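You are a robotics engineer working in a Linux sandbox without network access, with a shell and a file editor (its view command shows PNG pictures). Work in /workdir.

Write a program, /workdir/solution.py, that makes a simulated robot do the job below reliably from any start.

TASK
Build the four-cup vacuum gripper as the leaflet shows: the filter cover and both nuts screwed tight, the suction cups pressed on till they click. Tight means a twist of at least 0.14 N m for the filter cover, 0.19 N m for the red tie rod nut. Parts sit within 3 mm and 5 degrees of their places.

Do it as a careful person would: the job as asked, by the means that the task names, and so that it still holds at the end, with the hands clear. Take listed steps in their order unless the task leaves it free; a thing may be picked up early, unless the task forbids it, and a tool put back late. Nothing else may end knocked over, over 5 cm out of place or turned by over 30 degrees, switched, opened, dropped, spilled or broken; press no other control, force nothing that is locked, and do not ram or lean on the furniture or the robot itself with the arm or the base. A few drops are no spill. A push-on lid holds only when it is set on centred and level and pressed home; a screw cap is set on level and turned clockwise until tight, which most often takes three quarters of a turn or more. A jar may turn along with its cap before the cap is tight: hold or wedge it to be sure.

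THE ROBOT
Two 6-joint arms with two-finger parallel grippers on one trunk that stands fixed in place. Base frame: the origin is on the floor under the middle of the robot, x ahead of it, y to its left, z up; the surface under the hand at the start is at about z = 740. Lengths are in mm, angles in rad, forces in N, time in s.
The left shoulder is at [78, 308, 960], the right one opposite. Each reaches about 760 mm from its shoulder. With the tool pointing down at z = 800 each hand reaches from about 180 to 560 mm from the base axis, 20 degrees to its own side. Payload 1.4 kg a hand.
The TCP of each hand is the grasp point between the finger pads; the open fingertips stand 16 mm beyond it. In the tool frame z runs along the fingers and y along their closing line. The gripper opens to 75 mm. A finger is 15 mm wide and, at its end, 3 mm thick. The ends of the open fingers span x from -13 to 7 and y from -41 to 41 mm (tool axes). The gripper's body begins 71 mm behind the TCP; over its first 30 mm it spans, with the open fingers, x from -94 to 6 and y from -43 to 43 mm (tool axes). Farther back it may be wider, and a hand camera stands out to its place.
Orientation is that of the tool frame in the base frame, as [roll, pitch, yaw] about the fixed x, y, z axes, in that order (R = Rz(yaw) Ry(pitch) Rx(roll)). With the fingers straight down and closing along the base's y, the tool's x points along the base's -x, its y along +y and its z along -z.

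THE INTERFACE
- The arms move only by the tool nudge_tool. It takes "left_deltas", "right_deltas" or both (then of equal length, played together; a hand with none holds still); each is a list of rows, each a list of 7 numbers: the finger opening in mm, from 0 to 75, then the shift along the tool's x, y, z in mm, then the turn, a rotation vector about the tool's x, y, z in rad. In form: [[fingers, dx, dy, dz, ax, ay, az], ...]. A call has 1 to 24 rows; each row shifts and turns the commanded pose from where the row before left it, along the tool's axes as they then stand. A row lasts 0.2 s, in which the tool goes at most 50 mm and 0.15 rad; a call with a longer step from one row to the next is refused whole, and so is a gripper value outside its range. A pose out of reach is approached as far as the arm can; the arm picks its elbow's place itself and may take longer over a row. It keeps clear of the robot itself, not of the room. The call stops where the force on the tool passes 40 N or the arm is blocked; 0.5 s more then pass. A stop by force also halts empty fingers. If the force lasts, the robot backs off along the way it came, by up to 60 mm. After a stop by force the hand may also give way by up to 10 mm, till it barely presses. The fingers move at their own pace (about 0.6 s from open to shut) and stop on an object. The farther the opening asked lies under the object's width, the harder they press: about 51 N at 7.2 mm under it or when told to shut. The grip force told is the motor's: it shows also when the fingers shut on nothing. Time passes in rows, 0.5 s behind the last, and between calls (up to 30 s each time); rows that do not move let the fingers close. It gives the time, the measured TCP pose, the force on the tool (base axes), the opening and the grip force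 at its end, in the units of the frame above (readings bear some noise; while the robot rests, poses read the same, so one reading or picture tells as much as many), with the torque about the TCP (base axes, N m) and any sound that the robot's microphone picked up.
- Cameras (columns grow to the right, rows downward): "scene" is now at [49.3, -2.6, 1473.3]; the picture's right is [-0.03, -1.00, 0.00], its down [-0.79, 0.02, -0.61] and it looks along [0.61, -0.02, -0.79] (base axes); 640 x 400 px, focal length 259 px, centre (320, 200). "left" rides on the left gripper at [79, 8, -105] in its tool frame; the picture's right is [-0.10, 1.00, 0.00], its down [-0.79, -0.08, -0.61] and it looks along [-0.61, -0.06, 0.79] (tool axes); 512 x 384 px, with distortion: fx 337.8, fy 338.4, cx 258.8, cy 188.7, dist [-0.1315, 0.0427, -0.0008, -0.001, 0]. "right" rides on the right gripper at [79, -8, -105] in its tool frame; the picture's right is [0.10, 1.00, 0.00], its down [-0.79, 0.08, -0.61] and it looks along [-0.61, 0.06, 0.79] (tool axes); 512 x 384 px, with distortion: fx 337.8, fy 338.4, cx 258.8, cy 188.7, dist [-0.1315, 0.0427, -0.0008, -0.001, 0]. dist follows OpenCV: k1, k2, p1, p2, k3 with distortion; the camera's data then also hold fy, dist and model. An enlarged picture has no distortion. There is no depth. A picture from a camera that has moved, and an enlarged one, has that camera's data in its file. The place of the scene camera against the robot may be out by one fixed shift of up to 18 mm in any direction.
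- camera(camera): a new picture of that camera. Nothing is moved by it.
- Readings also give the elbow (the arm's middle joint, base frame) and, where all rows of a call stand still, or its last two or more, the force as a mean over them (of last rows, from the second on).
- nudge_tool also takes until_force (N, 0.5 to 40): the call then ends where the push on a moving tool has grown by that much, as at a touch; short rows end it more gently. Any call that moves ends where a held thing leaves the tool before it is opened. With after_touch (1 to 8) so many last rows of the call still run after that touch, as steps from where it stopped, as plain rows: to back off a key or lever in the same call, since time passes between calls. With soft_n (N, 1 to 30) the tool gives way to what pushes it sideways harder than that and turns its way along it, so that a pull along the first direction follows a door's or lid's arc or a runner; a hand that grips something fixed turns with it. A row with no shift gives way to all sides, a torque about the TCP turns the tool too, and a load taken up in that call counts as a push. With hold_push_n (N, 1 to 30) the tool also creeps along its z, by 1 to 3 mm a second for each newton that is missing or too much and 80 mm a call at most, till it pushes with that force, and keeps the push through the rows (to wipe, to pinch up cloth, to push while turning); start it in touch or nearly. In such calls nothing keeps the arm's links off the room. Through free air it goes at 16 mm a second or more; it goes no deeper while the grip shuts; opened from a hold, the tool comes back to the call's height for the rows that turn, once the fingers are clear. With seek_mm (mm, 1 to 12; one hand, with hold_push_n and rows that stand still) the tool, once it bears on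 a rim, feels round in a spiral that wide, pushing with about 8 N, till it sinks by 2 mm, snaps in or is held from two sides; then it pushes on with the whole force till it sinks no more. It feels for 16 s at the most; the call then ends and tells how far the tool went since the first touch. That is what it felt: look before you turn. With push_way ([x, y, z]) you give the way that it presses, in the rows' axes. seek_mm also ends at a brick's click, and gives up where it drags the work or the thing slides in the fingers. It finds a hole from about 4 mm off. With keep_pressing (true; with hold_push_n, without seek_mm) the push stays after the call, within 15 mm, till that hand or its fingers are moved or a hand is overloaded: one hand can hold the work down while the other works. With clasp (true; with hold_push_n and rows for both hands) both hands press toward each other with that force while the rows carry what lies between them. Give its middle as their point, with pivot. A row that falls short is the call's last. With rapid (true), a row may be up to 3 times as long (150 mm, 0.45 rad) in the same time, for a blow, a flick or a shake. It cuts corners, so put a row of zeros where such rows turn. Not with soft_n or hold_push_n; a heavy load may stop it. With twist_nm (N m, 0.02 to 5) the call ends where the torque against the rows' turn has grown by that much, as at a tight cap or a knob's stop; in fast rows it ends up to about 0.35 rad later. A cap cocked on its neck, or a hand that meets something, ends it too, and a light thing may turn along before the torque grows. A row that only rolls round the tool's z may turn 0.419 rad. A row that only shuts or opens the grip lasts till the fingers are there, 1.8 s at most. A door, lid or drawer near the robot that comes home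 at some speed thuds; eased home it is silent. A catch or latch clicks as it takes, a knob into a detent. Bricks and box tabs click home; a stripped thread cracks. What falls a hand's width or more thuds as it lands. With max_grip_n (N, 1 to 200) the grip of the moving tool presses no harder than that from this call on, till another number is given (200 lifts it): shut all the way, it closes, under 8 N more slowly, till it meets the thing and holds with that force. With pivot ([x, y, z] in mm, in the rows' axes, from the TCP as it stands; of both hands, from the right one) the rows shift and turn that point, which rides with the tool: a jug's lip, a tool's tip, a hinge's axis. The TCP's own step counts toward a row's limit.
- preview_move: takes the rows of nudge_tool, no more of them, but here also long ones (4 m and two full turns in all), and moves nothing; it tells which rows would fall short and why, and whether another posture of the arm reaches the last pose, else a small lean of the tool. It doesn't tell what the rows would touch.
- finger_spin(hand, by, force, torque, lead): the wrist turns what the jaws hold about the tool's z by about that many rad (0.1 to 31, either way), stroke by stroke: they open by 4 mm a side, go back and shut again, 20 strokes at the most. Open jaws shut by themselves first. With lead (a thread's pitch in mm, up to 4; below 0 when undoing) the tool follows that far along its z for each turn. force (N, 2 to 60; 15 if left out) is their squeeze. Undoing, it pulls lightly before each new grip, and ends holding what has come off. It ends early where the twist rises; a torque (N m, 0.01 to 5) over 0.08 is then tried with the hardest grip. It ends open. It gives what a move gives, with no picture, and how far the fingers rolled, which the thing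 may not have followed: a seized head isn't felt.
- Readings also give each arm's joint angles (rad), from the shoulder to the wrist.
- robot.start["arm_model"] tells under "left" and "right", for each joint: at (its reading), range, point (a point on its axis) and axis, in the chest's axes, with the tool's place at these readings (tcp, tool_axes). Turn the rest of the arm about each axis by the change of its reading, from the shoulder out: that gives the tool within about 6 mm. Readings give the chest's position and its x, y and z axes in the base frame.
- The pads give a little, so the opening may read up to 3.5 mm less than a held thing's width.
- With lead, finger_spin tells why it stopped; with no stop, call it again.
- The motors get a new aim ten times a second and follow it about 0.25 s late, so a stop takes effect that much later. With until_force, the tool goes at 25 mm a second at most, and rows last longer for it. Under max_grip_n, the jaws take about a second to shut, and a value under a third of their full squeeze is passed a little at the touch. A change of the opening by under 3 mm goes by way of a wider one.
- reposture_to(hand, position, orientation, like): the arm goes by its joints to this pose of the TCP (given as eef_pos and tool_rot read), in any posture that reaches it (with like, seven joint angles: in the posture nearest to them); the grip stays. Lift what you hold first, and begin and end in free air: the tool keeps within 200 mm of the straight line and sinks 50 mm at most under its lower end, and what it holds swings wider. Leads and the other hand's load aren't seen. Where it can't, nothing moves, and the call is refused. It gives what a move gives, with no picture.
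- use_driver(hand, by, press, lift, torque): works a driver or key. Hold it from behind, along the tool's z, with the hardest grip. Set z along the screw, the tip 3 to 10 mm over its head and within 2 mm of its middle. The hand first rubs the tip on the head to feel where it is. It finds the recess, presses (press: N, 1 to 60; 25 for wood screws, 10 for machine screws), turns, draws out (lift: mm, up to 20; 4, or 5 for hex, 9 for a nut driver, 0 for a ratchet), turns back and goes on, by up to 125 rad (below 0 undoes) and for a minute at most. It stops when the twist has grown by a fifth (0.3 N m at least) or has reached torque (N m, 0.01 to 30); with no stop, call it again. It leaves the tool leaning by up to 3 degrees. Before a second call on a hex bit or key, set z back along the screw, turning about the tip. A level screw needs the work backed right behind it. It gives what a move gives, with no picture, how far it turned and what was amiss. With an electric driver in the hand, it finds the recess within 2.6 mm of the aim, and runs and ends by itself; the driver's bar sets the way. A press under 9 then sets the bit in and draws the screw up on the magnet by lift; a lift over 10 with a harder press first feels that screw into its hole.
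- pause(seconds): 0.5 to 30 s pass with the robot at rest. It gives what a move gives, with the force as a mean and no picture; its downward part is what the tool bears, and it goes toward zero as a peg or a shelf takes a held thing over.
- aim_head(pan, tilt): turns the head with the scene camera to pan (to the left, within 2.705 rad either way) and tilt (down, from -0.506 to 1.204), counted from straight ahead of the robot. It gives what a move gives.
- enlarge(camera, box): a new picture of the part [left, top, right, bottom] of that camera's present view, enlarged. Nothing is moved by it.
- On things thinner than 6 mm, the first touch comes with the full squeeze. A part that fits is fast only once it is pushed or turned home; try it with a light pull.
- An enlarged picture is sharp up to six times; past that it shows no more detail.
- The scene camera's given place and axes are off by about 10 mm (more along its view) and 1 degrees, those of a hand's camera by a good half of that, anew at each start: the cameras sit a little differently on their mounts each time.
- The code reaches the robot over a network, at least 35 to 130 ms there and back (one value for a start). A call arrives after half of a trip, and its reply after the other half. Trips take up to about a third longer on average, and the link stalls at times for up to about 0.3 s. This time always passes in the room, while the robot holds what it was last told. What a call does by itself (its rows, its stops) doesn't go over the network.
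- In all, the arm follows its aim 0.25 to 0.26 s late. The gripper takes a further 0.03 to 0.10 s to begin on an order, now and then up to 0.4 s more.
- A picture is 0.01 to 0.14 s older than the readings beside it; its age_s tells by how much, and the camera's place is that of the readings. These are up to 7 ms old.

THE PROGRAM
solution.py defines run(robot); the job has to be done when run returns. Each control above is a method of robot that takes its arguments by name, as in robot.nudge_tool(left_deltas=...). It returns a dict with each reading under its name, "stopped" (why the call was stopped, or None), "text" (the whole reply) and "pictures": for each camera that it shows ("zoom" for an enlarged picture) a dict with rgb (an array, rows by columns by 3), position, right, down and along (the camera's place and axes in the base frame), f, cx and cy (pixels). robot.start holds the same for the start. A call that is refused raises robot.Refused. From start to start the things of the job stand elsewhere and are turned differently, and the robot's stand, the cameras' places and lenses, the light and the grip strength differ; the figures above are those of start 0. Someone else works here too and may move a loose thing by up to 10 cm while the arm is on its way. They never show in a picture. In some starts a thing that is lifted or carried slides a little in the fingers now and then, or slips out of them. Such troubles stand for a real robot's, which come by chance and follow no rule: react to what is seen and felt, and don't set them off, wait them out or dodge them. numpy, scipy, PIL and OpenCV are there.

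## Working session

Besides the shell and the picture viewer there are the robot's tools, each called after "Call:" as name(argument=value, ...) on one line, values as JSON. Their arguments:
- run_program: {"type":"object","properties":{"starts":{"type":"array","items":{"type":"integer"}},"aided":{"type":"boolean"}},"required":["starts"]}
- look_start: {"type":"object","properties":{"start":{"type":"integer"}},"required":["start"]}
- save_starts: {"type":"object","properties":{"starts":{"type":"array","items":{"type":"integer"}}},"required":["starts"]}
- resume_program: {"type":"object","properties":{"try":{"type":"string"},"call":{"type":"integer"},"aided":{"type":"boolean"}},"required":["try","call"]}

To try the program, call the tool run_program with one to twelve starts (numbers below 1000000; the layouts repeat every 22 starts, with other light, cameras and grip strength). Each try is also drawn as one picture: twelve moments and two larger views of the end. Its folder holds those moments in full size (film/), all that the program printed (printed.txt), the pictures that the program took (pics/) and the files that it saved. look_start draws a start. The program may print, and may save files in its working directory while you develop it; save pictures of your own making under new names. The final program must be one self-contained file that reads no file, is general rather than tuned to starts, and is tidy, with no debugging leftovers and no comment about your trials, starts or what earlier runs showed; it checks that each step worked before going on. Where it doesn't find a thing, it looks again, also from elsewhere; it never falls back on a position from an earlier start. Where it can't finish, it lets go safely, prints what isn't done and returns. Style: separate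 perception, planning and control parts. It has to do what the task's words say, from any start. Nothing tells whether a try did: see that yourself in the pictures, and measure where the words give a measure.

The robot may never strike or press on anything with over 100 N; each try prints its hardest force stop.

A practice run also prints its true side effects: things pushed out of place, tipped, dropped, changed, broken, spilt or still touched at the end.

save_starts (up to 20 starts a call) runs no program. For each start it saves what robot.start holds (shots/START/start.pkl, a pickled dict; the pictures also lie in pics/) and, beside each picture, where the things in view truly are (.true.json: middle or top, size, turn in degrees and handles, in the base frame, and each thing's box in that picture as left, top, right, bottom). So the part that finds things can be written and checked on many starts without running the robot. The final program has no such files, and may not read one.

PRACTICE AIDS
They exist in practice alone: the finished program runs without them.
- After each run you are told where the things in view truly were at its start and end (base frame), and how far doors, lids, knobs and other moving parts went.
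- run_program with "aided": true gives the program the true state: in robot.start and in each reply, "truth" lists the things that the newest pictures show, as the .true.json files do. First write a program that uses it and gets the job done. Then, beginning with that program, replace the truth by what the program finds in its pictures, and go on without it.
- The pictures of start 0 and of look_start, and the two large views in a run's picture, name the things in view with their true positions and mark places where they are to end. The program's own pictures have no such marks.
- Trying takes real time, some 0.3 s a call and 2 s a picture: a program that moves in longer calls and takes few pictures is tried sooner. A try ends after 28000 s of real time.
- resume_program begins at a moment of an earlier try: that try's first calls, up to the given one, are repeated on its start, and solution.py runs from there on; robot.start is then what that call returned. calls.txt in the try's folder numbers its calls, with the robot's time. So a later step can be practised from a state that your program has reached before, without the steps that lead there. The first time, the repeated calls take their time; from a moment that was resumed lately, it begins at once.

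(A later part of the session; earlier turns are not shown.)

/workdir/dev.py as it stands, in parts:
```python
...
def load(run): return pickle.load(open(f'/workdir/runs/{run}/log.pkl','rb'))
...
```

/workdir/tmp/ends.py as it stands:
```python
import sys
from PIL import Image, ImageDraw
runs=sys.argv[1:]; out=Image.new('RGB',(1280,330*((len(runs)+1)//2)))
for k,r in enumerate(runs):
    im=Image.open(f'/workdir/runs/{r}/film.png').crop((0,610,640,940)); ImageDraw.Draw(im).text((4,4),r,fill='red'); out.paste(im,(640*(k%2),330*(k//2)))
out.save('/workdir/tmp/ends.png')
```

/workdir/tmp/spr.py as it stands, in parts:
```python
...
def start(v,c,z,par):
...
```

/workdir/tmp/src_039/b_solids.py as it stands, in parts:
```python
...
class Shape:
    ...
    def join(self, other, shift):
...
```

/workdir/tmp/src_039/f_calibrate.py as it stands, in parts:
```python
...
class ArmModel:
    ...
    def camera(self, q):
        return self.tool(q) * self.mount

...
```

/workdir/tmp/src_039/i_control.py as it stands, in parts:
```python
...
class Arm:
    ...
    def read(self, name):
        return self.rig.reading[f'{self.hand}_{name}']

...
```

Call:
run_program(starts=[220,222,224,226,229,232,234,237])

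```text
start 220: the program ran to its end; ended at 2422 s after 1411 calls; force stops 0; side effects: vg cup0 is still touched; vg cup1 is still touched; picture: runs/040_start220/film.png
truly, at the start (base frame, mm): gripper flange middle [449.0, -29.0, 796.0], turned -165.0 degrees; filter element middle [622.0, 58.0, 753.0], turned -39.0 degrees; spacer tube middle [571.0, 125.0, 762.0], turned 28.0 degrees; spacer tube middle [487.0, 123.0, 762.0], turned -123.0 degrees; carrier bar middle [525.0, 474.0, 763.0], turned -43.0 degrees; keeper bar middle [475.0, 332.0, 752.0], turned 176.0 degrees; cup plunger middle [433.0, -136.0, 770.0], turned -142.0 degrees; coil spring middle [389.0, 81.0, 750.0], turned -13.0 degrees; cup plunger middle [278.0, -405.0, 770.0], turned -85.0 degrees; coil spring middle [304.0, -65.0, 750.0], turned 106.0 degrees; cup plunger middle [297.0, -280.0, 770.0], turned 113.0 degrees; coil spring middle [338.0, -439.0, 758.0], turned 68.0 degrees; cup plunger middle [477.0, -484.0, 770.0], turned 157.0 degrees; filter cover middle [292.0, 153.0, 752.0], turned -176.0 degrees; red tie rod nut middle [290.0, -200.0, 755.0], turned -68.0 degrees; red tie rod nut middle [355.0, -272.0, 763.0], turned 15.0 degrees
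truly, at the end (base frame, mm): gripper flange middle [200.0, -5.0, 781.0], turned -90.0 degrees; filter element middle [208.0, -6.0, 760.0], turned -71.0 degrees; spacer tube middle [209.0, 75.0, 761.0], turned 109.0 degrees; spacer tube middle [209.0, -86.0, 761.0], turned -144.0 degrees; carrier bar middle [194.0, -6.0, 798.0], turned 90.0 degrees; keeper bar middle [186.0, -6.0, 818.0], turned -90.0 degrees; cup plunger middle [190.0, -126.0, 807.0], turned 122.0 degrees; coil spring middle [193.0, -46.0, 800.0], turned 59.0 degrees; cup plunger middle [189.0, 114.0, 807.0], turned 60.0 degrees; filter cover middle [206.0, -5.0, 767.0], turned 94.0 degrees; red tie rod nut middle [178.0, 75.0, 836.0], turned -152.0 degrees; red tie rod nut middle [178.0, -85.0, 836.0], turned -147.0 degrees; suction cup middle [178.0, 34.0, 840.0], turned 1.0 degrees; suction cup middle [179.0, -46.0, 840.0], turned 7.0 degrees; suction cup middle [285.0, -328.0, 752.0], turned -64.0 degrees; suction cup middle [617.0, 134.0, 752.0], turned -155.0 degrees
Setback: the suction cup has slipped out of the fingers.
Setback: the flange, a board or the leaflet is not in view.
Setback: the flange, a board or the leaflet is not in view.
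Setback: the flange, a board or the leaflet is not in view.
Setback: the flange, a board or the leaflet is not in view.
Setback: the flange, a board or the leaflet is not in view.
Setback: the flange, a board or the leaflet is not in view.
This step has failed too often.
Not done: suction cup, suction cup.

start 222: the program ran to its end; ended at 2895 s after 1647 calls; force stops 0; side effects: none; picture: runs/040_start222/film.png
truly, at the start (base frame, mm): gripper flange middle [486.0, 67.0, 796.0], turned -92.0 degrees; filter element middle [296.0, 188.0, 753.0], turned -68.0 degrees; spacer tube middle [514.0, 315.0, 770.0], turned 30.0 degrees; spacer tube middle [638.0, 261.0, 762.0], turned -132.0 degrees; carrier bar middle [480.0, 465.0, 766.0], turned 18.0 degrees; keeper bar middle [581.0, 76.0, 744.0], turned 92.0 degrees; cup plunger middle [503.0, -341.0, 778.0], turned -1.0 degrees; coil spring middle [440.0, -300.0, 758.0], turned -83.0 degrees; cup plunger middle [571.0, -164.0, 778.0], turned -179.0 degrees; coil spring middle [316.0, -391.0, 749.0], turned 178.0 degrees; cup plunger middle [357.0, -163.0, 758.0], turned 6.0 degrees; coil spring middle [627.0, -58.0, 750.0], turned -88.0 degrees; cup plunger middle [439.0, -384.0, 770.0], turned -42.0 degrees; filter cover middle [319.0, 74.0, 752.0], turned -43.0 degrees; red tie rod nut middle [405.0, -68.0, 755.0], turned 96.0 degrees; red tie rod nut middle [474.0, -197.0, 763.0], turned -68.0 degrees
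truly, at the end (base frame, mm): gripper flange middle [345.0, 66.0, 796.0], turned -134.0 degrees; filter element middle [345.0, 67.0, 773.0], turned -98.0 degrees; spacer tube middle [290.0, 9.0, 774.0], turned -21.0 degrees; carrier bar middle [345.0, 66.0, 814.0], turned 46.0 degrees; keeper bar middle [345.0, 67.0, 836.0], turned 46.0 degrees; cup plunger middle [317.0, 37.0, 823.0], turned 8.0 degrees; coil spring middle [317.0, 38.0, 816.0], turned -59.0 degrees; cup plunger middle [428.0, 152.0, 823.0], turned 172.0 degrees; coil spring middle [262.0, -20.0, 816.0], turned 145.0 degrees; filter cover middle [345.0, 66.0, 780.0], turned -94.0 degrees; red tie rod nut middle [400.0, 124.0, 855.0], turned -105.0 degrees; red tie rod nut middle [289.0, 8.0, 855.0], turned -89.0 degrees; suction cup middle [372.0, 95.0, 858.0], turned 70.0 degrees; suction cup middle [261.0, -20.0, 858.0], turned -19.0 degrees; suction cup middle [317.0, 37.0, 858.0], turned -127.0 degrees; suction cup middle [428.0, 152.0, 858.0], turned -168.0 degrees
Setback: the arm was stopped on its way: stopped in row 21 (left hand): the held thing left the tool; the commanded pose is now the measured one.
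Setback: the spacer has slipped out of the fingers.
Setback: the arm was stopped on its way: stopped in row 9 (right hand): the held thing left the tool; the commanded pose is now the measured one.
Setback: the hand does not get where it should.
Setback: the arm was stopped on its way: stopped in row 19 (right hand): the arm was blocked; the commanded pose is now the measured one.
The vacuum gripper is built.

start 224: the program ran to its end; ended at 2755 s after 1526 calls; force stops 0; side effects: none; picture: runs/040_start224/film.png
truly, at the start (base frame, mm): gripper flange middle [602.0, -65.0, 796.0], turned 96.0 degrees; filter element middle [422.0, 204.0, 761.0], turned -100.0 degrees; spacer tube middle [693.0, -21.0, 762.0], turned -172.0 degrees; spacer tube middle [373.0, 66.0, 762.0], turned -177.0 degrees; carrier bar middle [500.0, 401.0, 764.0], turned 134.0 degrees; keeper bar middle [463.0, 261.0, 752.0], turned 0.0 degrees; coil spring middle [425.0, 16.0, 750.0], turned 125.0 degrees; cup plunger middle [394.0, -460.0, 778.0], turned -112.0 degrees; coil spring middle [336.0, -399.0, 750.0], turned 9.0 degrees; cup plunger middle [501.0, -231.0, 770.0], turned -109.0 degrees; coil spring middle [477.0, -391.0, 758.0], turned -124.0 degrees; cup plunger middle [474.0, -78.0, 770.0], turned -163.0 degrees; coil spring middle [684.0, -347.0, 750.0], turned 83.0 degrees; cup plunger middle [391.0, -149.0, 770.0], turned -30.0 degrees; filter cover middle [506.0, 97.0, 752.0], turned -96.0 degrees; red tie rod nut middle [716.0, -415.0, 755.0], turned 137.0 degrees
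truly, at the end (base frame, mm): gripper flange middle [369.0, 16.0, 796.0], turned 65.0 degrees; filter element middle [369.0, 16.0, 773.0], turned -99.0 degrees; spacer tube middle [334.0, -56.0, 774.0], turned -165.0 degrees; spacer tube middle [403.0, 89.0, 774.0], turned 117.0 degrees; carrier bar middle [368.0, 17.0, 814.0], turned 64.0 degrees; keeper bar middle [368.0, 17.0, 836.0], turned -116.0 degrees; coil spring middle [385.0, 52.0, 816.0], turned -71.0 degrees; cup plunger middle [351.0, -20.0, 823.0], turned -73.0 degrees; coil spring middle [352.0, -20.0, 816.0], turned 105.0 degrees; cup plunger middle [317.0, -91.0, 823.0], turned 79.0 degrees; coil spring middle [317.0, -92.0, 816.0], turned 121.0 degrees; filter cover middle [369.0, 16.0, 780.0], turned -150.0 degrees; red tie rod nut middle [334.0, -56.0, 855.0], turned 72.0 degrees; red tie rod nut middle [403.0, 89.0, 855.0], turned -121.0 degrees; suction cup middle [385.0, 53.0, 858.0], turned 136.0 degrees; suction cup middle [351.0, -20.0, 858.0], turned -140.0 degrees
Setback: the filter cover is not where it was.
Setback: the spacer has slipped out of the fingers.
Setback: the arm was stopped on its way: stopped in row 23 (right hand): the held thing left the tool; the commanded pose is now the measured one.
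The vacuum gripper is built.

start 226: the program ran to its end; ended at 2568 s after 1348 calls; force stops 0; side effects: none; picture: runs/040_start226/film.png
truly, at the start (base frame, mm): gripper flange middle [454.0, 159.0, 796.0], turned -88.0 degrees; filter element middle [516.0, 493.0, 761.0], turned -154.0 degrees; spacer tube middle [447.0, 535.0, 770.0], turned -16.0 degrees; spacer tube middle [499.0, 570.0, 770.0], turned -92.0 degrees; carrier bar middle [457.0, 674.0, 758.0], turned -161.0 degrees; keeper bar middle [335.0, 419.0, 752.0], turned 85.0 degrees; coil spring middle [302.0, 228.0, 750.0], turned 27.0 degrees; cup plunger middle [303.0, 12.0, 770.0], turned -106.0 degrees; coil spring middle [529.0, -171.0, 758.0], turned 64.0 degrees; cup plunger middle [352.0, 161.0, 770.0], turned -45.0 degrees; coil spring middle [534.0, -291.0, 749.0], turned 0.0 degrees; cup plunger middle [384.0, -133.0, 778.0], turned -38.0 degrees; coil spring middle [650.0, -279.0, 750.0], turned -99.0 degrees; cup plunger middle [482.0, -361.0, 770.0], turned -35.0 degrees; filter cover middle [574.0, 218.0, 752.0], turned 31.0 degrees; red tie rod nut middle [428.0, -75.0, 763.0], turned 33.0 degrees
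truly, at the end (base frame, mm): gripper flange middle [433.0, 209.0, 796.0], turned 73.0 degrees; filter element middle [433.0, 209.0, 773.0], turned 77.0 degrees; spacer tube middle [410.0, 132.0, 774.0], turned -46.0 degrees; spacer tube middle [456.0, 286.0, 774.0], turned -122.0 degrees; carrier bar middle [432.0, 209.0, 814.0], turned -107.0 degrees; keeper bar middle [433.0, 209.0, 836.0], turned 73.0 degrees; coil spring middle [421.0, 171.0, 816.0], turned 56.0 degrees; cup plunger middle [421.0, 171.0, 823.0], turned -77.0 degrees; coil spring middle [444.0, 248.0, 816.0], turned -11.0 degrees; cup plunger middle [444.0, 248.0, 823.0], turned 150.0 degrees; cup plunger middle [398.0, 94.0, 823.0], turned -98.0 degrees; coil spring middle [399.0, 94.0, 816.0], turned 153.0 degrees; filter cover middle [433.0, 209.0, 780.0], turned 173.0 degrees; red tie rod nut middle [455.0, 286.0, 855.0], turned 17.0 degrees; red tie rod nut middle [410.0, 132.0, 855.0], turned 32.0 degrees; suction cup middle [398.0, 94.0, 858.0], turned -62.0 degrees
The vacuum gripper is built.

start 229: the program ran to its end; ended at 3027 s after 1698 calls; force stops 0; side effects: none; picture: runs/040_start229/film.png
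truly, at the start (base frame, mm): gripper flange middle [473.0, 42.0, 796.0], turned 20.0 degrees; filter element middle [390.0, 274.0, 761.0], turned -81.0 degrees; spacer tube middle [470.0, 532.0, 762.0], turned 76.0 degrees; spacer tube middle [679.0, 71.0, 762.0], turned 51.0 degrees; carrier bar middle [460.0, 399.0, 766.0], turned -3.0 degrees; keeper bar middle [648.0, 260.0, 744.0], turned -88.0 degrees; coil spring middle [685.0, -267.0, 750.0], turned 15.0 degrees; cup plunger middle [376.0, -171.0, 778.0], turned -44.0 degrees; coil spring middle [320.0, -225.0, 750.0], turned -33.0 degrees; cup plunger middle [635.0, -245.0, 778.0], turned -157.0 degrees; coil spring middle [343.0, -375.0, 750.0], turned -56.0 degrees; cup plunger middle [383.0, -94.0, 770.0], turned -171.0 degrees; coil spring middle [612.0, -85.0, 750.0], turned 94.0 degrees; cup plunger middle [410.0, -261.0, 778.0], turned 61.0 degrees; filter cover middle [414.0, 161.0, 752.0], turned 93.0 degrees; red tie rod nut middle [327.0, 5.0, 755.0], turned -122.0 degrees
truly, at the end (base frame, mm): gripper flange middle [367.0, 50.0, 796.0], turned -115.0 degrees; filter element middle [367.0, 50.0, 773.0], turned -85.0 degrees; spacer tube middle [401.0, 122.0, 774.0], turned 15.0 degrees; carrier bar middle [367.0, 50.0, 814.0], turned 65.0 degrees; keeper bar middle [367.0, 50.0, 836.0], turned 65.0 degrees; filter cover middle [367.0, 50.0, 780.0], turned 102.0 degrees; red tie rod nut middle [401.0, 122.0, 855.0], turned 31.0 degrees; red tie rod nut middle [333.0, -22.0, 855.0], turned 135.0 degrees; suction cup middle [418.0, 159.0, 858.0], turned 25.0 degrees; suction cup middle [349.0, 14.0, 858.0], turned 156.0 degrees; suction cup middle [316.0, -58.0, 858.0], turned 152.0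 degrees; suction cup middle [384.0, 86.0, 858.0], turned 25.0 degrees
Setback: the hand does not get where it should.
Setback: the arm was stopped on its way: stopped in row 24 (right hand): the held thing left the tool; the commanded pose is now the measured one.
The vacuum gripper is built.

start 232: the program ran to its end; ended at 2543 s after 1447 calls; force stops 0; side effects: none; picture: runs/040_start232/film.png
truly, at the start (base frame, mm): gripper flange middle [546.0, 160.0, 796.0], turned -49.0 degrees; filter element middle [661.0, 365.0, 753.0], turned -68.0 degrees; spacer tube middle [464.0, 369.0, 770.0], turned 109.0 degrees; spacer tube middle [531.0, 365.0, 770.0], turned 105.0 degrees; carrier bar middle [478.0, 632.0, 758.0], turned -146.0 degrees; keeper bar middle [500.0, 410.0, 752.0], turned 0.0 degrees; coil spring middle [435.0, -57.0, 750.0], turned 84.0 degrees; cup plunger middle [548.0, -399.0, 770.0], turned 129.0 degrees; coil spring middle [550.0, -293.0, 758.0], turned -76.0 degrees; cup plunger middle [427.0, -193.0, 778.0], turned 101.0 degrees; coil spring middle [442.0, -6.0, 750.0], turned -11.0 degrees; cup plunger middle [651.0, -14.0, 770.0], turned 3.0 degrees; coil spring middle [593.0, 21.0, 750.0], turned 116.0 degrees; cup plunger middle [405.0, -286.0, 778.0], turned 76.0 degrees; filter cover middle [592.0, 320.0, 760.0], turned -162.0 degrees; red tie rod nut middle [362.0, -181.0, 763.0], turned 85.0 degrees
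truly, at the end (base frame, mm): gripper flange middle [364.0, 146.0, 796.0], turned -115.0 degrees; filter element middle [363.0, 147.0, 773.0], turned -73.0 degrees; spacer tube middle [398.0, 218.0, 774.0], turned -11.0 degrees; spacer tube middle [330.0, 74.0, 774.0], turned -105.0 degrees; carrier bar middle [364.0, 147.0, 814.0], turned 65.0 degrees; keeper bar middle [363.0, 146.0, 836.0], turned -115.0 degrees; cup plunger middle [312.0, 38.0, 823.0], turned 48.0 degrees; coil spring middle [313.0, 38.0, 816.0], turned -18.0 degrees; red tie rod nut middle [398.0, 218.0, 855.0], turned -7.0 degrees; red tie rod nut middle [330.0, 74.0, 855.0], turned -110.0 degrees; suction cup middle [415.0, 255.0, 858.0], turned -53.0 degrees; suction cup middle [312.0, 38.0, 858.0], turned 63.0 degrees; suction cup middle [346.0, 110.0, 858.0], turned -129.0 degrees; suction cup middle [381.0, 183.0, 858.0], turned -5.0 degrees; parts board middle [497.0, 405.0, 751.0], turned -90.0 degrees
The vacuum gripper is built.

start 234: the program ran to its end; ended at 2601 s after 1436 calls; force stops 0; side effects: none; picture: runs/040_start234/film.png
truly, at the start (base frame, mm): gripper flange middle [525.0, 12.0, 796.0], turned 87.0 degrees; filter element middle [366.0, 80.0, 753.0], turned 151.0 degrees; spacer tube middle [409.0, 111.0, 762.0], turned -52.0 degrees; spacer tube middle [480.0, 301.0, 770.0], turned 145.0 degrees; carrier bar middle [486.0, 464.0, 763.0], turned 28.0 degrees; keeper bar middle [661.0, 107.0, 744.0], turned 94.0 degrees; cup plunger middle [436.0, 25.0, 770.0], turned 62.0 degrees; coil spring middle [323.0, -251.0, 750.0], turned 68.0 degrees; cup plunger middle [600.0, -239.0, 778.0], turned -130.0 degrees; coil spring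 middle [405.0, -290.0, 758.0], turned -31.0 degrees; coil spring middle [330.0, -360.0, 750.0], turned 107.0 degrees; cup plunger middle [458.0, -393.0, 778.0], turned -9.0 degrees; filter cover middle [425.0, 287.0, 760.0], turned 53.0 degrees; red tie rod nut middle [603.0, -144.0, 755.0], turned 153.0 degrees; red tie rod nut middle [739.0, -387.0, 755.0], turned 159.0 degrees; suction cup middle [346.0, -91.0, 752.0], turned 44.0 degrees
truly, at the end (base frame, mm): gripper flange middle [371.0, -71.0, 796.0], turned 113.0 degrees; spacer tube middle [403.0, -145.0, 774.0], turned -84.0 degrees; spacer tube middle [341.0, 3.0, 774.0], turned 97.0 degrees; carrier bar middle [371.0, -71.0, 814.0], turned -67.0 degrees; keeper bar middle [371.0, -71.0, 836.0], turned -67.0 degrees; filter cover middle [371.0, -71.0, 780.0], turned 107.0 degrees; red tie rod nut middle [402.0, -145.0, 855.0], turned -152.0 degrees; red tie rod nut middle [340.0, 3.0, 855.0], turned -127.0 degrees; suction cup middle [386.0, -108.0, 858.0], turned -16.0 degrees; suction cup middle [324.0, 39.0, 858.0], turned 113.0 degrees; suction cup middle [417.0, -182.0, 858.0], turned 3.0 degrees; suction cup middle [355.0, -35.0, 858.0], turned 162.0 degrees
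The vacuum gripper is built.

start 237: the program ran to its end; ended at 2628 s after 1423 calls; force stops 0; side effects: none; picture: runs/040_start237/film.png
truly, at the start (base frame, mm): gripper flange middle [455.0, -57.0, 796.0], turned -150.0 degrees; filter element middle [343.0, 472.0, 753.0], turned 94.0 degrees; spacer tube middle [338.0, 89.0, 762.0], turned -96.0 degrees; spacer tube middle [252.0, 198.0, 770.0], turned -81.0 degrees; carrier bar middle [388.0, 343.0, 766.0], turned -8.0 degrees; keeper bar middle [406.0, 256.0, 752.0], turned -2.0 degrees; coil spring middle [657.0, -271.0, 750.0], turned 165.0 degrees; cup plunger middle [305.0, 7.0, 770.0], turned -99.0 degrees; coil spring middle [260.0, -2.0, 750.0], turned 120.0 degrees; cup plunger middle [296.0, -468.0, 770.0], turned -117.0 degrees; coil spring middle [290.0, -120.0, 750.0], turned -93.0 degrees; cup plunger middle [300.0, -220.0, 778.0], turned -1.0 degrees; coil spring middle [306.0, -347.0, 758.0], turned -8.0 degrees; cup plunger middle [293.0, -399.0, 778.0], turned -159.0 degrees; filter cover middle [429.0, 71.0, 752.0], turned 86.0 degrees; red tie rod nut middle [302.0, -161.0, 755.0], turned -87.0 degrees
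truly, at the end (base frame, mm): gripper flange middle [396.0, -31.0, 796.0], turned -83.0 degrees; spacer tube middle [406.0, -110.0, 774.0], turned -127.0 degrees; spacer tube middle [386.0, 48.0, 774.0], turned -8.0 degrees; carrier bar middle [395.0, -31.0, 814.0], turned -83.0 degrees; keeper bar middle [396.0, -31.0, 836.0], turned -83.0 degrees; cup plunger middle [401.0, -71.0, 823.0], turned -57.0 degrees; coil spring middle [411.0, -150.0, 816.0], turned -46.0 degrees; coil spring middle [401.0, -71.0, 816.0], turned -82.0 degrees; cup plunger middle [391.0, 9.0, 823.0], turned -63.0 degrees; filter cover middle [396.0, -31.0, 780.0], turned 120.0 degrees; red tie rod nut middle [406.0, -110.0, 855.0], turned -106.0 degrees; red tie rod nut middle [385.0, 48.0, 855.0], turned -160.0 degrees; suction cup middle [391.0, 9.0, 858.0], turned -20.0 degrees; suction cup middle [401.0, -71.0, 858.0], turned 140.0 degrees; suction cup middle [411.0, -150.0, 858.0], turned 108.0 degrees; suction cup middle [380.0, 88.0, 858.0], turned 178.0 degrees
The vacuum gripper is built.
```

```bash
cd /workdir; awk 'NR%12==1' tmp/memlog.txt | tr '\n' ';'; echo; grep -n "aim_head" runs/040_start220/calls.txt | tail -8 | tr '\n' ';'; echo; ls runs/040_start220/pics | grep png | sort -n | awk -F_ '$1>1150 && $1<1340{printf "%s ", $0}'; python3 tmp/ends.py 040_start{222,224,226,229,232,234,237}
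```

```text
10:09 avail 3557 rss 13 12 4;10:21 avail 2371 rss 222 207 205;10:33 avail 2221 rss 245 229 227;10:45 avail 2089 rss 253 245 245;10:57 avail 2002 rss 270 254 253;11:09 avail 1961 rss 288 263 254;11:21 avail 2523 rss 288 263 254;
3:3 5.2 s aim_head;96:96 213.2 s aim_head;1310:1310 2391.2 s aim_head;1327:1327 2397.0 s aim_head;1344:1344 2402.7 s aim_head;1361:1361 2408.7 s aim_head;1378:1378 2414.6 s aim_head;1395:1395 2420.3 s aim_head;
1157_zoom.png 1166_zoom.png 1175_zoom.png 1183_zoom.png 1191_zoom.png 1200_zoom.png 1208_zoom.png 1215_zoom.png 1223_zoom.png 1230_zoom.png 1239_zoom.png 1248_zoom.png 1257_zoom.png 1266_zoom.png 1273_zoom.png 1290_zoom.png 1293_zoom.png 1300_zoom.png 1306_zoom.png 1309_zoom.png 1310_zoom.png 1320_zoom.png 1323_zoom.png 1330_zoom.png 1334_zoom.png 1337_zoom.png 1338_zoom.png 
```

View /workdir/runs/040_start220/film.png

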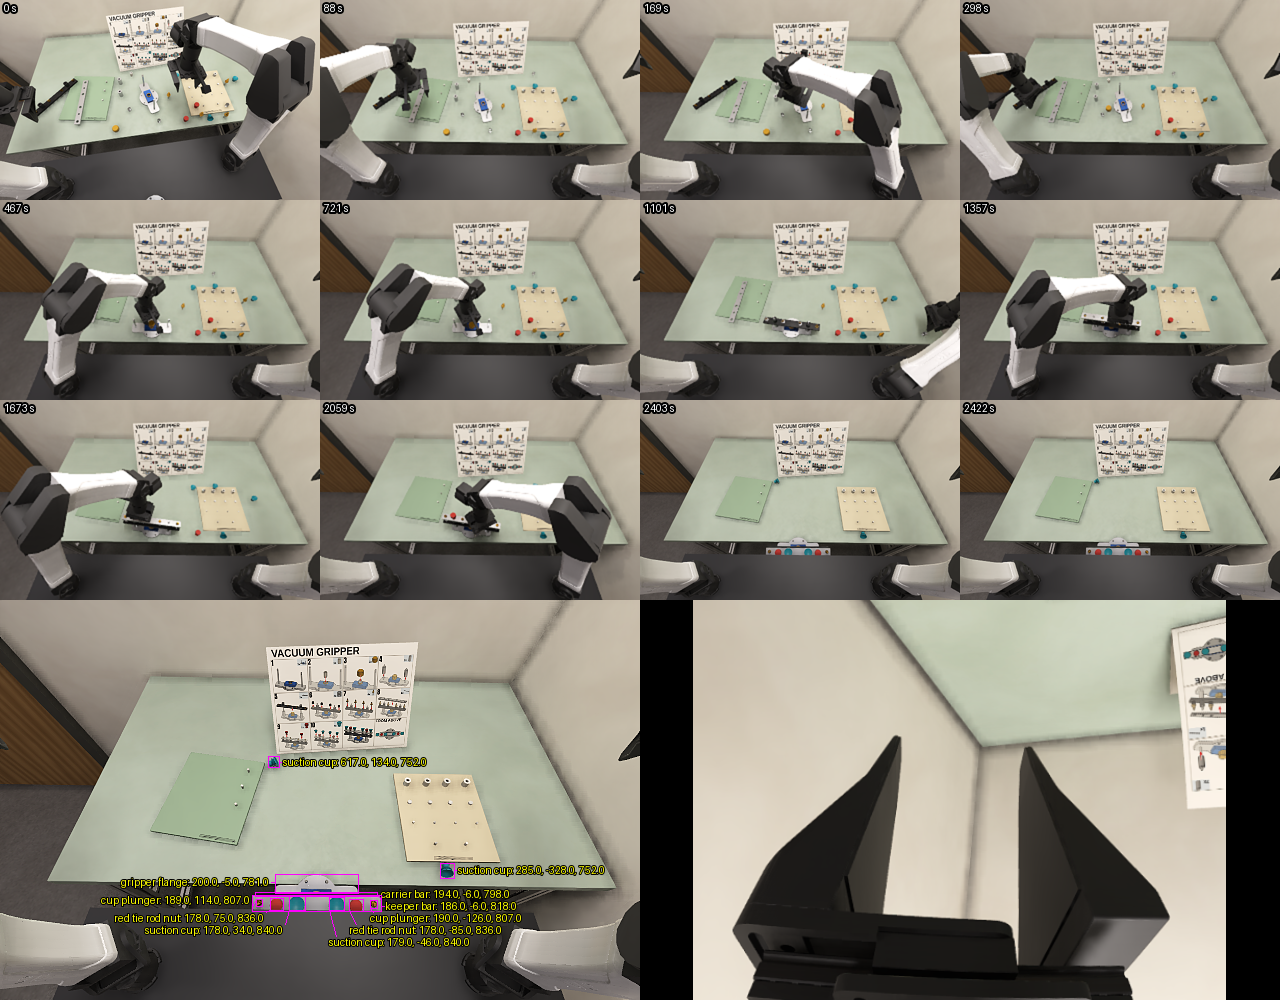

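```bash
cd /workdir && sed -n '1270,1310p' runs/040_start220/calls.txt | awk '{printf "%s %s %s; ", $1,$2,substr($4,1,3)}'; echo; python3 - <<'E'
from PIL import Image, ImageDraw
import glob,json,os
fs=sorted(glob.glob('runs/040_start220/pics/*_zoom.png'),key=lambda f:int(os.path.basename(f).split('_')[0]))
n=[int(os.path.basename(f).split('_')[0]) for f in fs]
print(n[-130:-80])
print(open(fs[-100][:-3]+'json').read()[:400])
E
```

```text
1270 2327.2 pau; 1271 2328.3 pau; 1272 2328.4 enl; 1273 2331.6 nud; 1274 2332.7 pau; 1275 2332.8 enl; 1276 2334.4 enl; 1277 2337.2 nud; 1278 2338.7 nud; 1279 2340.1 nud; 1280 2342.1 nud; 1281 2343.5 nud; 1282 2344.6 nud; 1283 2346.4 nud; 1284 2347.5 pau; 1285 2347.6 enl; 1286 2353.4 nud; 1287 2354.6 pau; 1288 2354.7 enl; 1289 2357.0 nud; 1290 2358.4 nud; 1291 2359.8 nud; 1292 2361.6 nud; 1293 2363.7 nud; 1294 2364.8 pau; 1295 2364.9 enl; 1296 2370.5 nud; 1297 2371.6 pau; 1298 2371.7 enl; 1299 2373.8 nud; 1300 2374.9 pau; 1301 2375.0 enl; 1302 2376.1 enl; 1303 2378.8 nud; 1304 2380.3 nud; 1305 2381.7 nud; 1306 2382.7 nud; 1307 2383.7 nud; 1308 2385.1 nud; 1309 2390.1 nud; 1310 2391.2 aim; 
[1115, 1116, 1131, 1134, 1137, 1140, 1149, 1157, 1166, 1175, 1183, 1191, 1200, 1208, 1215, 1223, 1230, 1239, 1248, 1257, 1266, 1273, 1290, 1293, 1300, 1306, 1309, 1310, 1320, 1323, 1330, 1334, 1337, 1338, 1347, 1350, 1357, 1360, 1363, 1364, 1374, 1375, 1376, 1377, 1378, 1379, 1380, 1381, 1382, 1383]
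{"position": [464.6, -210.3, 878.8], "right": [-0.0087, 1.0, -0.0011], "down": [0.6028, 0.0061, 0.798], "along": [0.7979, 0.0063, -0.6028], "f": 997.0, "cx": 248.5, "cy": 308.4, "age_s": 0.025}
```

```bash
cd /workdir && python3 - <<'E'
from PIL import Image, ImageDraw
import json
ns=[1310,1320,1323,1330,1334,1337,1338,1347,1350,1357,1360,1363,1364]
ns=ns[1:]
out=Image.new('RGB',(1600,900))
for k,n in enumerate(ns):
    f=f'runs/040_start220/pics/{n}_zoom.png'; im=Image.open(f).convert('RGB').resize((400,300)); j=json.load(open(f[:-3]+'json'))
    ImageDraw.Draw(im).text((4,4),f"{n} {j['position']}",fill='red'); out.paste(im,(400*(k%4),300*(k//4)))
out.save('tmp/a.png')
E
ls runs/040_start220/pics | sort -n | awk -F_ '$1>1362 && $1<1376{printf "%s ", $0}'; cat runs/040_start220/printed.txt | head -3
```

```text
1363_zoom.json 1363_zoom.png 1364_zoom.json 1364_zoom.png 1373_scene.json 1373_scene.png 1374_zoom.json 1374_zoom.png 1375_zoom.json 1375_zoom.png Setback: the suction cup has slipped out of the fingers.
Setback: the flange, a board or the leaflet is not in view.
Setback: the flange, a board or the leaflet is not in view.
```

View /workdir/tmp/a.png

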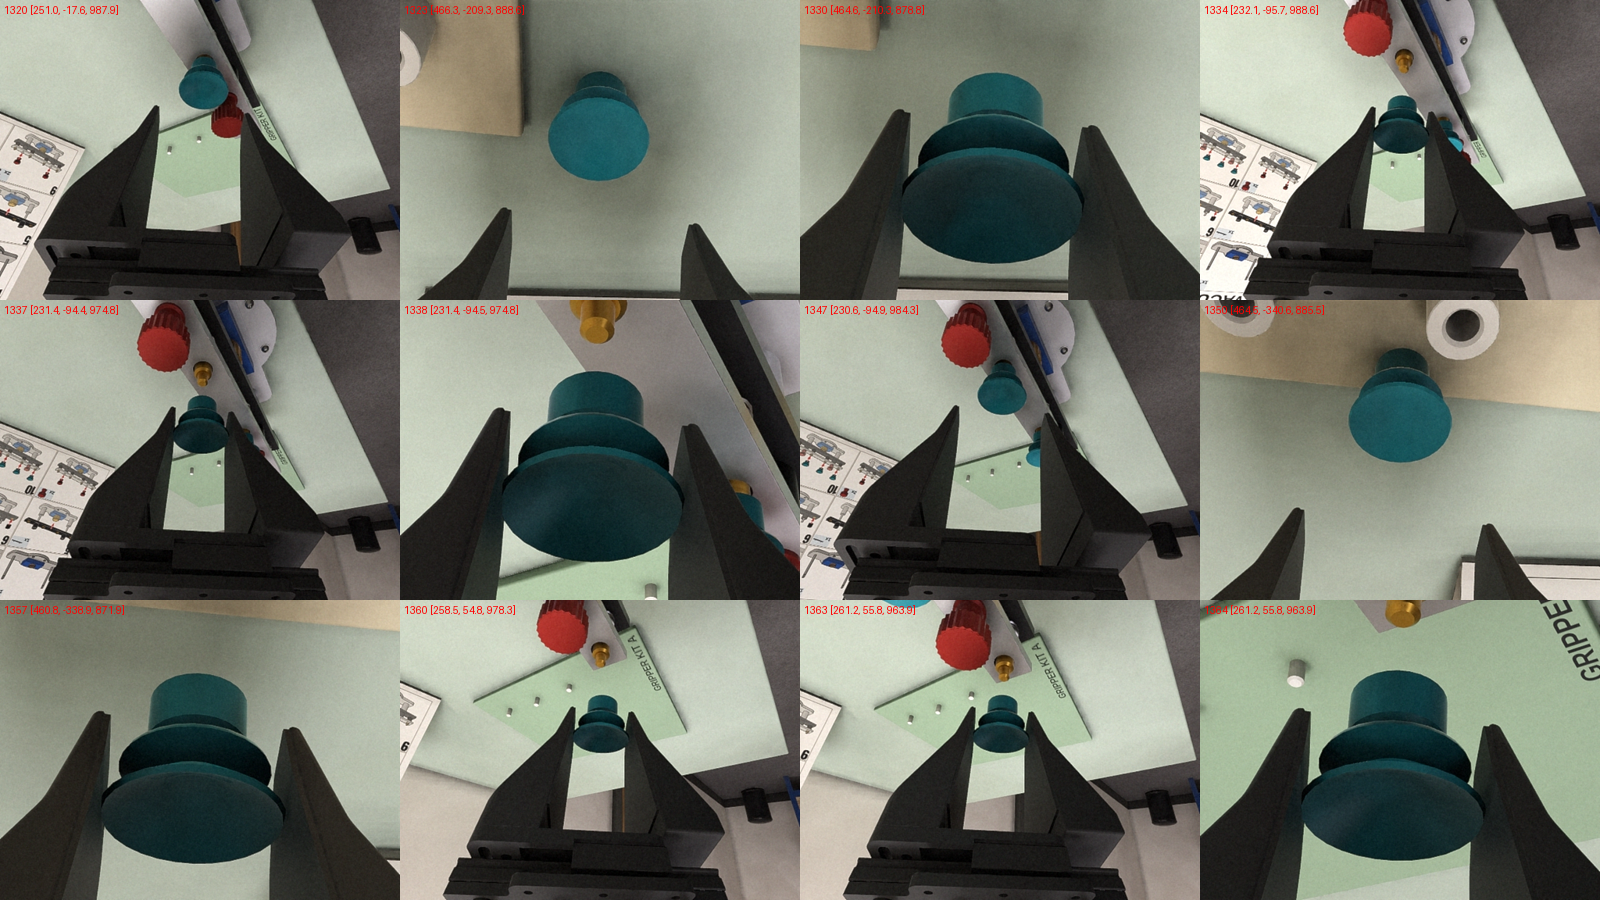

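View /workdir/tmp/ends.png

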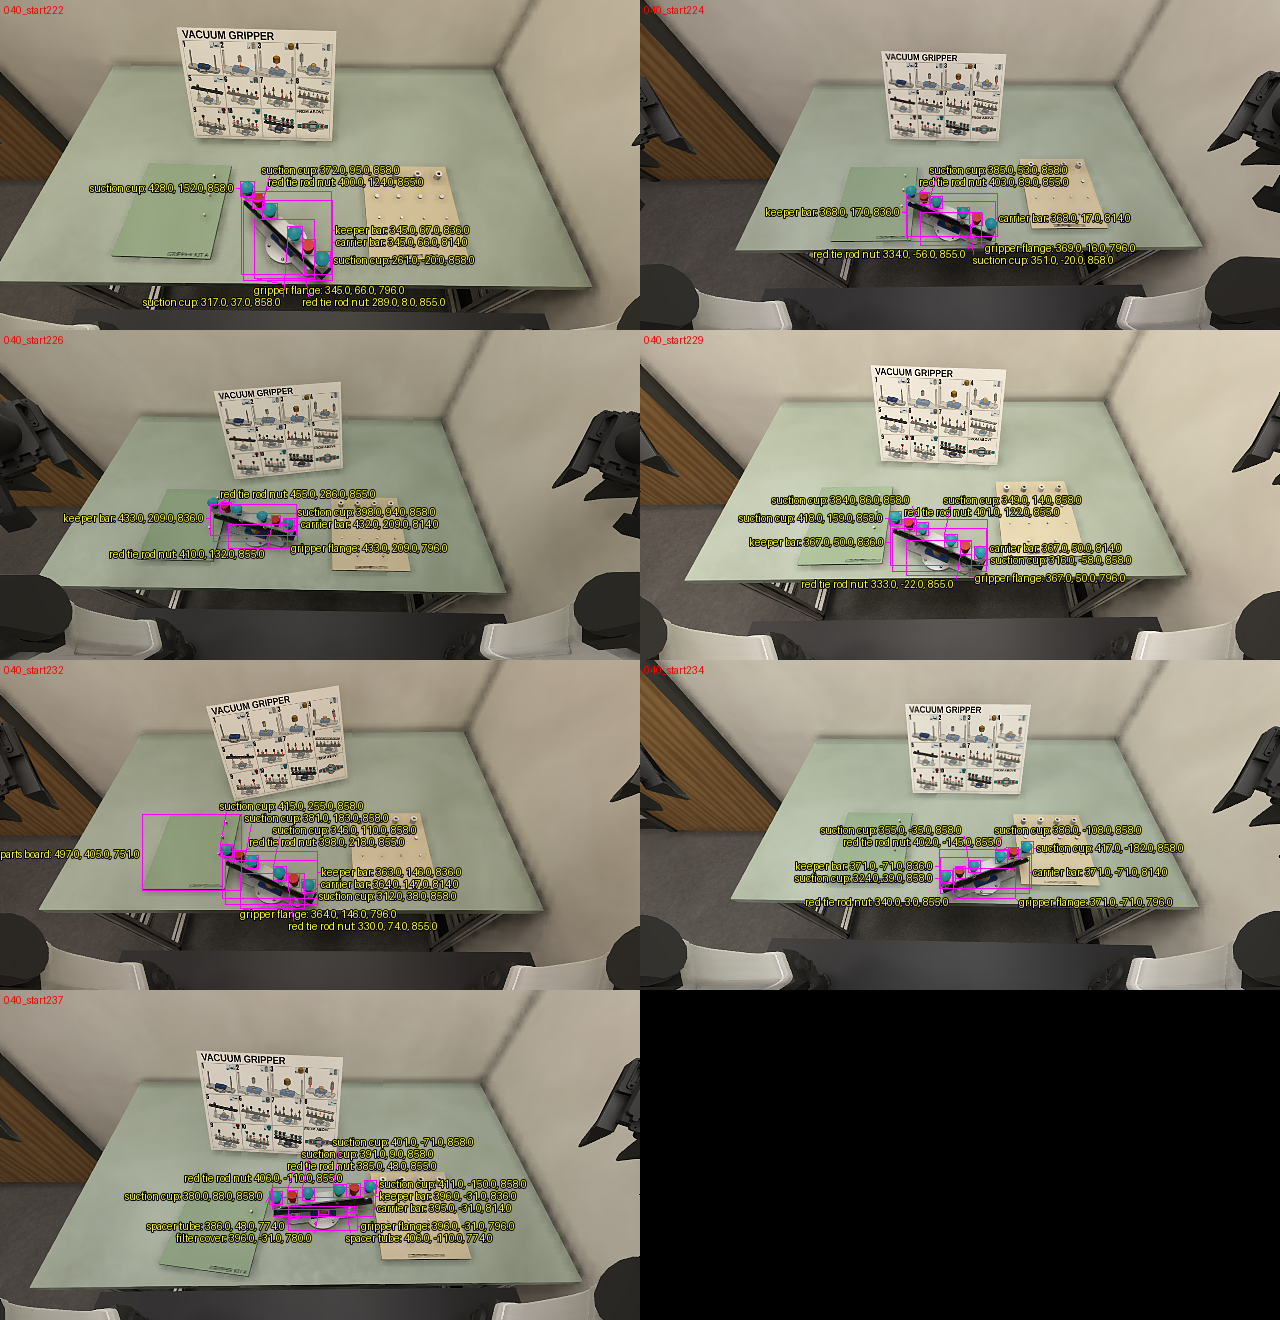

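```bash
cd /workdir && for s in 222 229; do echo $s $(grep "aim_head" runs/040_start$s/calls.txt | awk '{printf "%s@%s ",$1,$2}'); echo $(ls runs/040_start$s/pics | grep 'scene.png' | sort -n); done; python3 - <<'E'
c=[l.split() for l in open('/workdir/runs/040_start222/calls.txt')]
h=[k for k,l in enumerate(c) if l[3]=='aim_head']
for k in h[2:]: print(c[k][0], ' '.join(f"{c[j][3][:3]}{float(c[j][1])-float(c[j-1][1]):.1f}" for j in range(k-14,k)))
E
```

```text
222 3@6.2 93@199.6 124@249.1 420@710.0 870@1399.9 1416@2478.0 1497@2625.3 1516@2660.0 1546@2717.5 1576@2775.0
000_scene.png 005_scene.png 113_scene.png 146_scene.png 460_scene.png 923_scene.png 1479_scene.png 1561_scene.png 1580_scene.png 1610_scene.png 1640_scene.png
229 3@4.8 94@213.7 872@1447.9 901@1495.4 926@1532.4 954@1578.2 1226@2107.9
000_scene.png 004_scene.png 113_scene.png 924_scene.png 953_scene.png 978_scene.png 1006_scene.png 1283_scene.png
124 nud26.6 pau1.1 pau1.0 enl0.1 nud2.1 nud1.4 nud1.3 nud2.0 nud2.0 pau1.1 enl0.0 nud5.2 nud0.8 nud2.5
420 enl0.1 nud6.5 pau1.1 pau1.1 enl0.0 nud2.0 nud1.4 nud1.4 nud2.0 nud2.8 pau1.1 pau1.0 enl0.1 nud3.7
870 pau1.0 enl0.2 nud7.0 pau1.1 enl0.1 nud4.2 nud2.0 nud1.4 nud1.5 nud2.6 nud1.3 nud2.2 nud5.6 nud1.0
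1416 nud6.6 pau1.1 pau1.1 enl0.0 nud2.8 nud1.4 nud1.3 nud2.0 nud2.0 pau1.1 enl0.0 nud3.2 nud0.8 nud4.3
1497 nud1.8 pau1.1 enl0.1 nud6.7 nud4.4 pau1.1 enl0.1 nud2.3 nud1.4 nud1.4 nud2.6 nud1.7 nud1.9 nud4.5
1516 enl0.1 enl0.1 enl0.1 enl0.1 enl0.0 enl0.1 enl0.1 enl0.1 enl0.0 enl0.1 enl0.1 enl0.1 nud27.7 nud4.7
1546 enl0.1 nud27.9 pau1.0 enl0.1 nud4.1 nud2.2 nud1.3 nud1.4 nud1.4 nud5.5 nud1.5 nud1.6 nud2.2 nud4.9
1576 enl0.1 nud29.0 pau1.1 pau1.0 enl0.1 nud4.0 nud1.8 nud1.4 nud1.4 nud5.4 nud1.6 nud1.6 nud2.1 nud4.8
```

```bash
cd /workdir && python3 - <<'E'
from PIL import Image, ImageDraw
import glob,json,os
d='runs/040_start222/pics/'
ns=sorted(int(os.path.basename(f).split('_')[0]) for f in glob.glob(d+'*_zoom.png'))
hand=[n for n in ns if 1535<n<1670 and json.load(open(f'{d}{n}_zoom.json'))['position'][2]<1300]
items=sorted([(n,'zoom') for n in hand[:8]]+[(n,'scene') for n in (1561,1580,1610,1640)])
out=Image.new('RGB',(1600,900))
for k,(n,t) in enumerate(items[:12]):
    f=f'{d}{n}_{t}.png'; im=Image.open(f).convert('RGB').resize((400,300)); j=json.load(open(f[:-3]+'json'))
    ImageDraw.Draw(im).text((4,4),f"{n} {j['position']}",fill='red'); out.paste(im,(400*(k%4),300*(k//4)))
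out.save('tmp/a.png')
E
cat > exp/e52.py <<'E'
def run(robot):
    print(robot.start['text'][:1500])
    for cam in ('scene', 'right'):
        r = robot.camera(camera=cam)
        print([(t['name'], t['centre'], t['tilt']) for t in r.get('truth', []) if 'flange' in t['name'] or 'suction' in t['name']])
    print(robot.pause(seconds=1.0)['text'][:600])
    r = robot.camera(camera='scene')
    print([(t['name'], t['centre'], t['tilt']) for t in r.get('truth', []) if 'flange' in t['name'] or 'suction' in t['name']])
E
```

```text
(no output)
```

View /workdir/tmp/a.png

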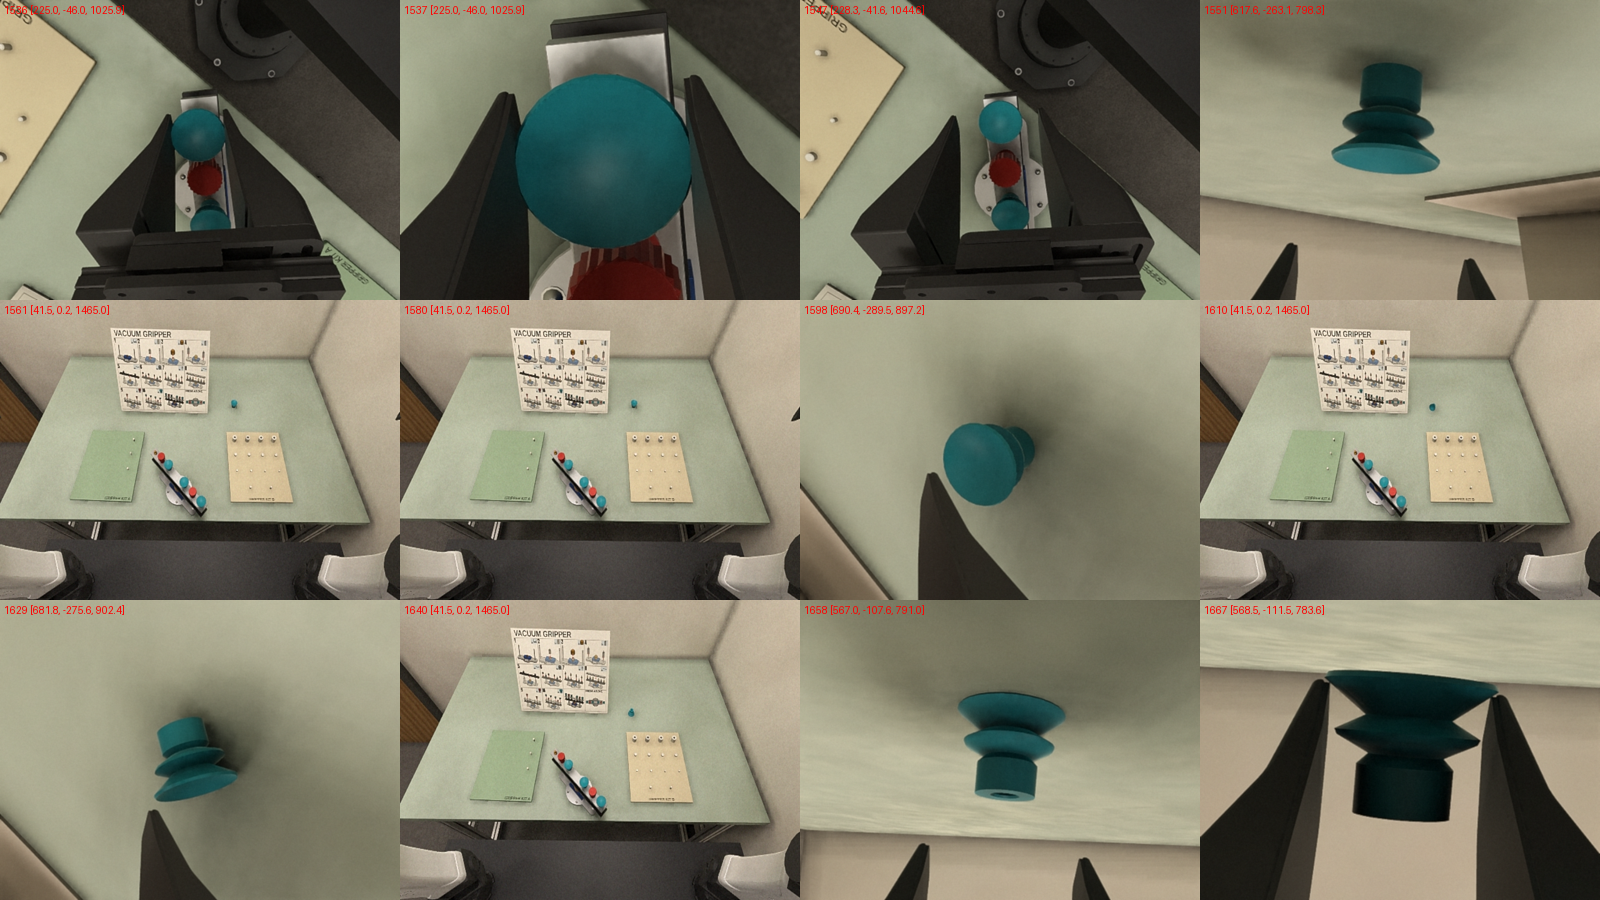

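```bash
cd /workdir && cp exp/e52.py solution.py
```

```text
(no output)
```

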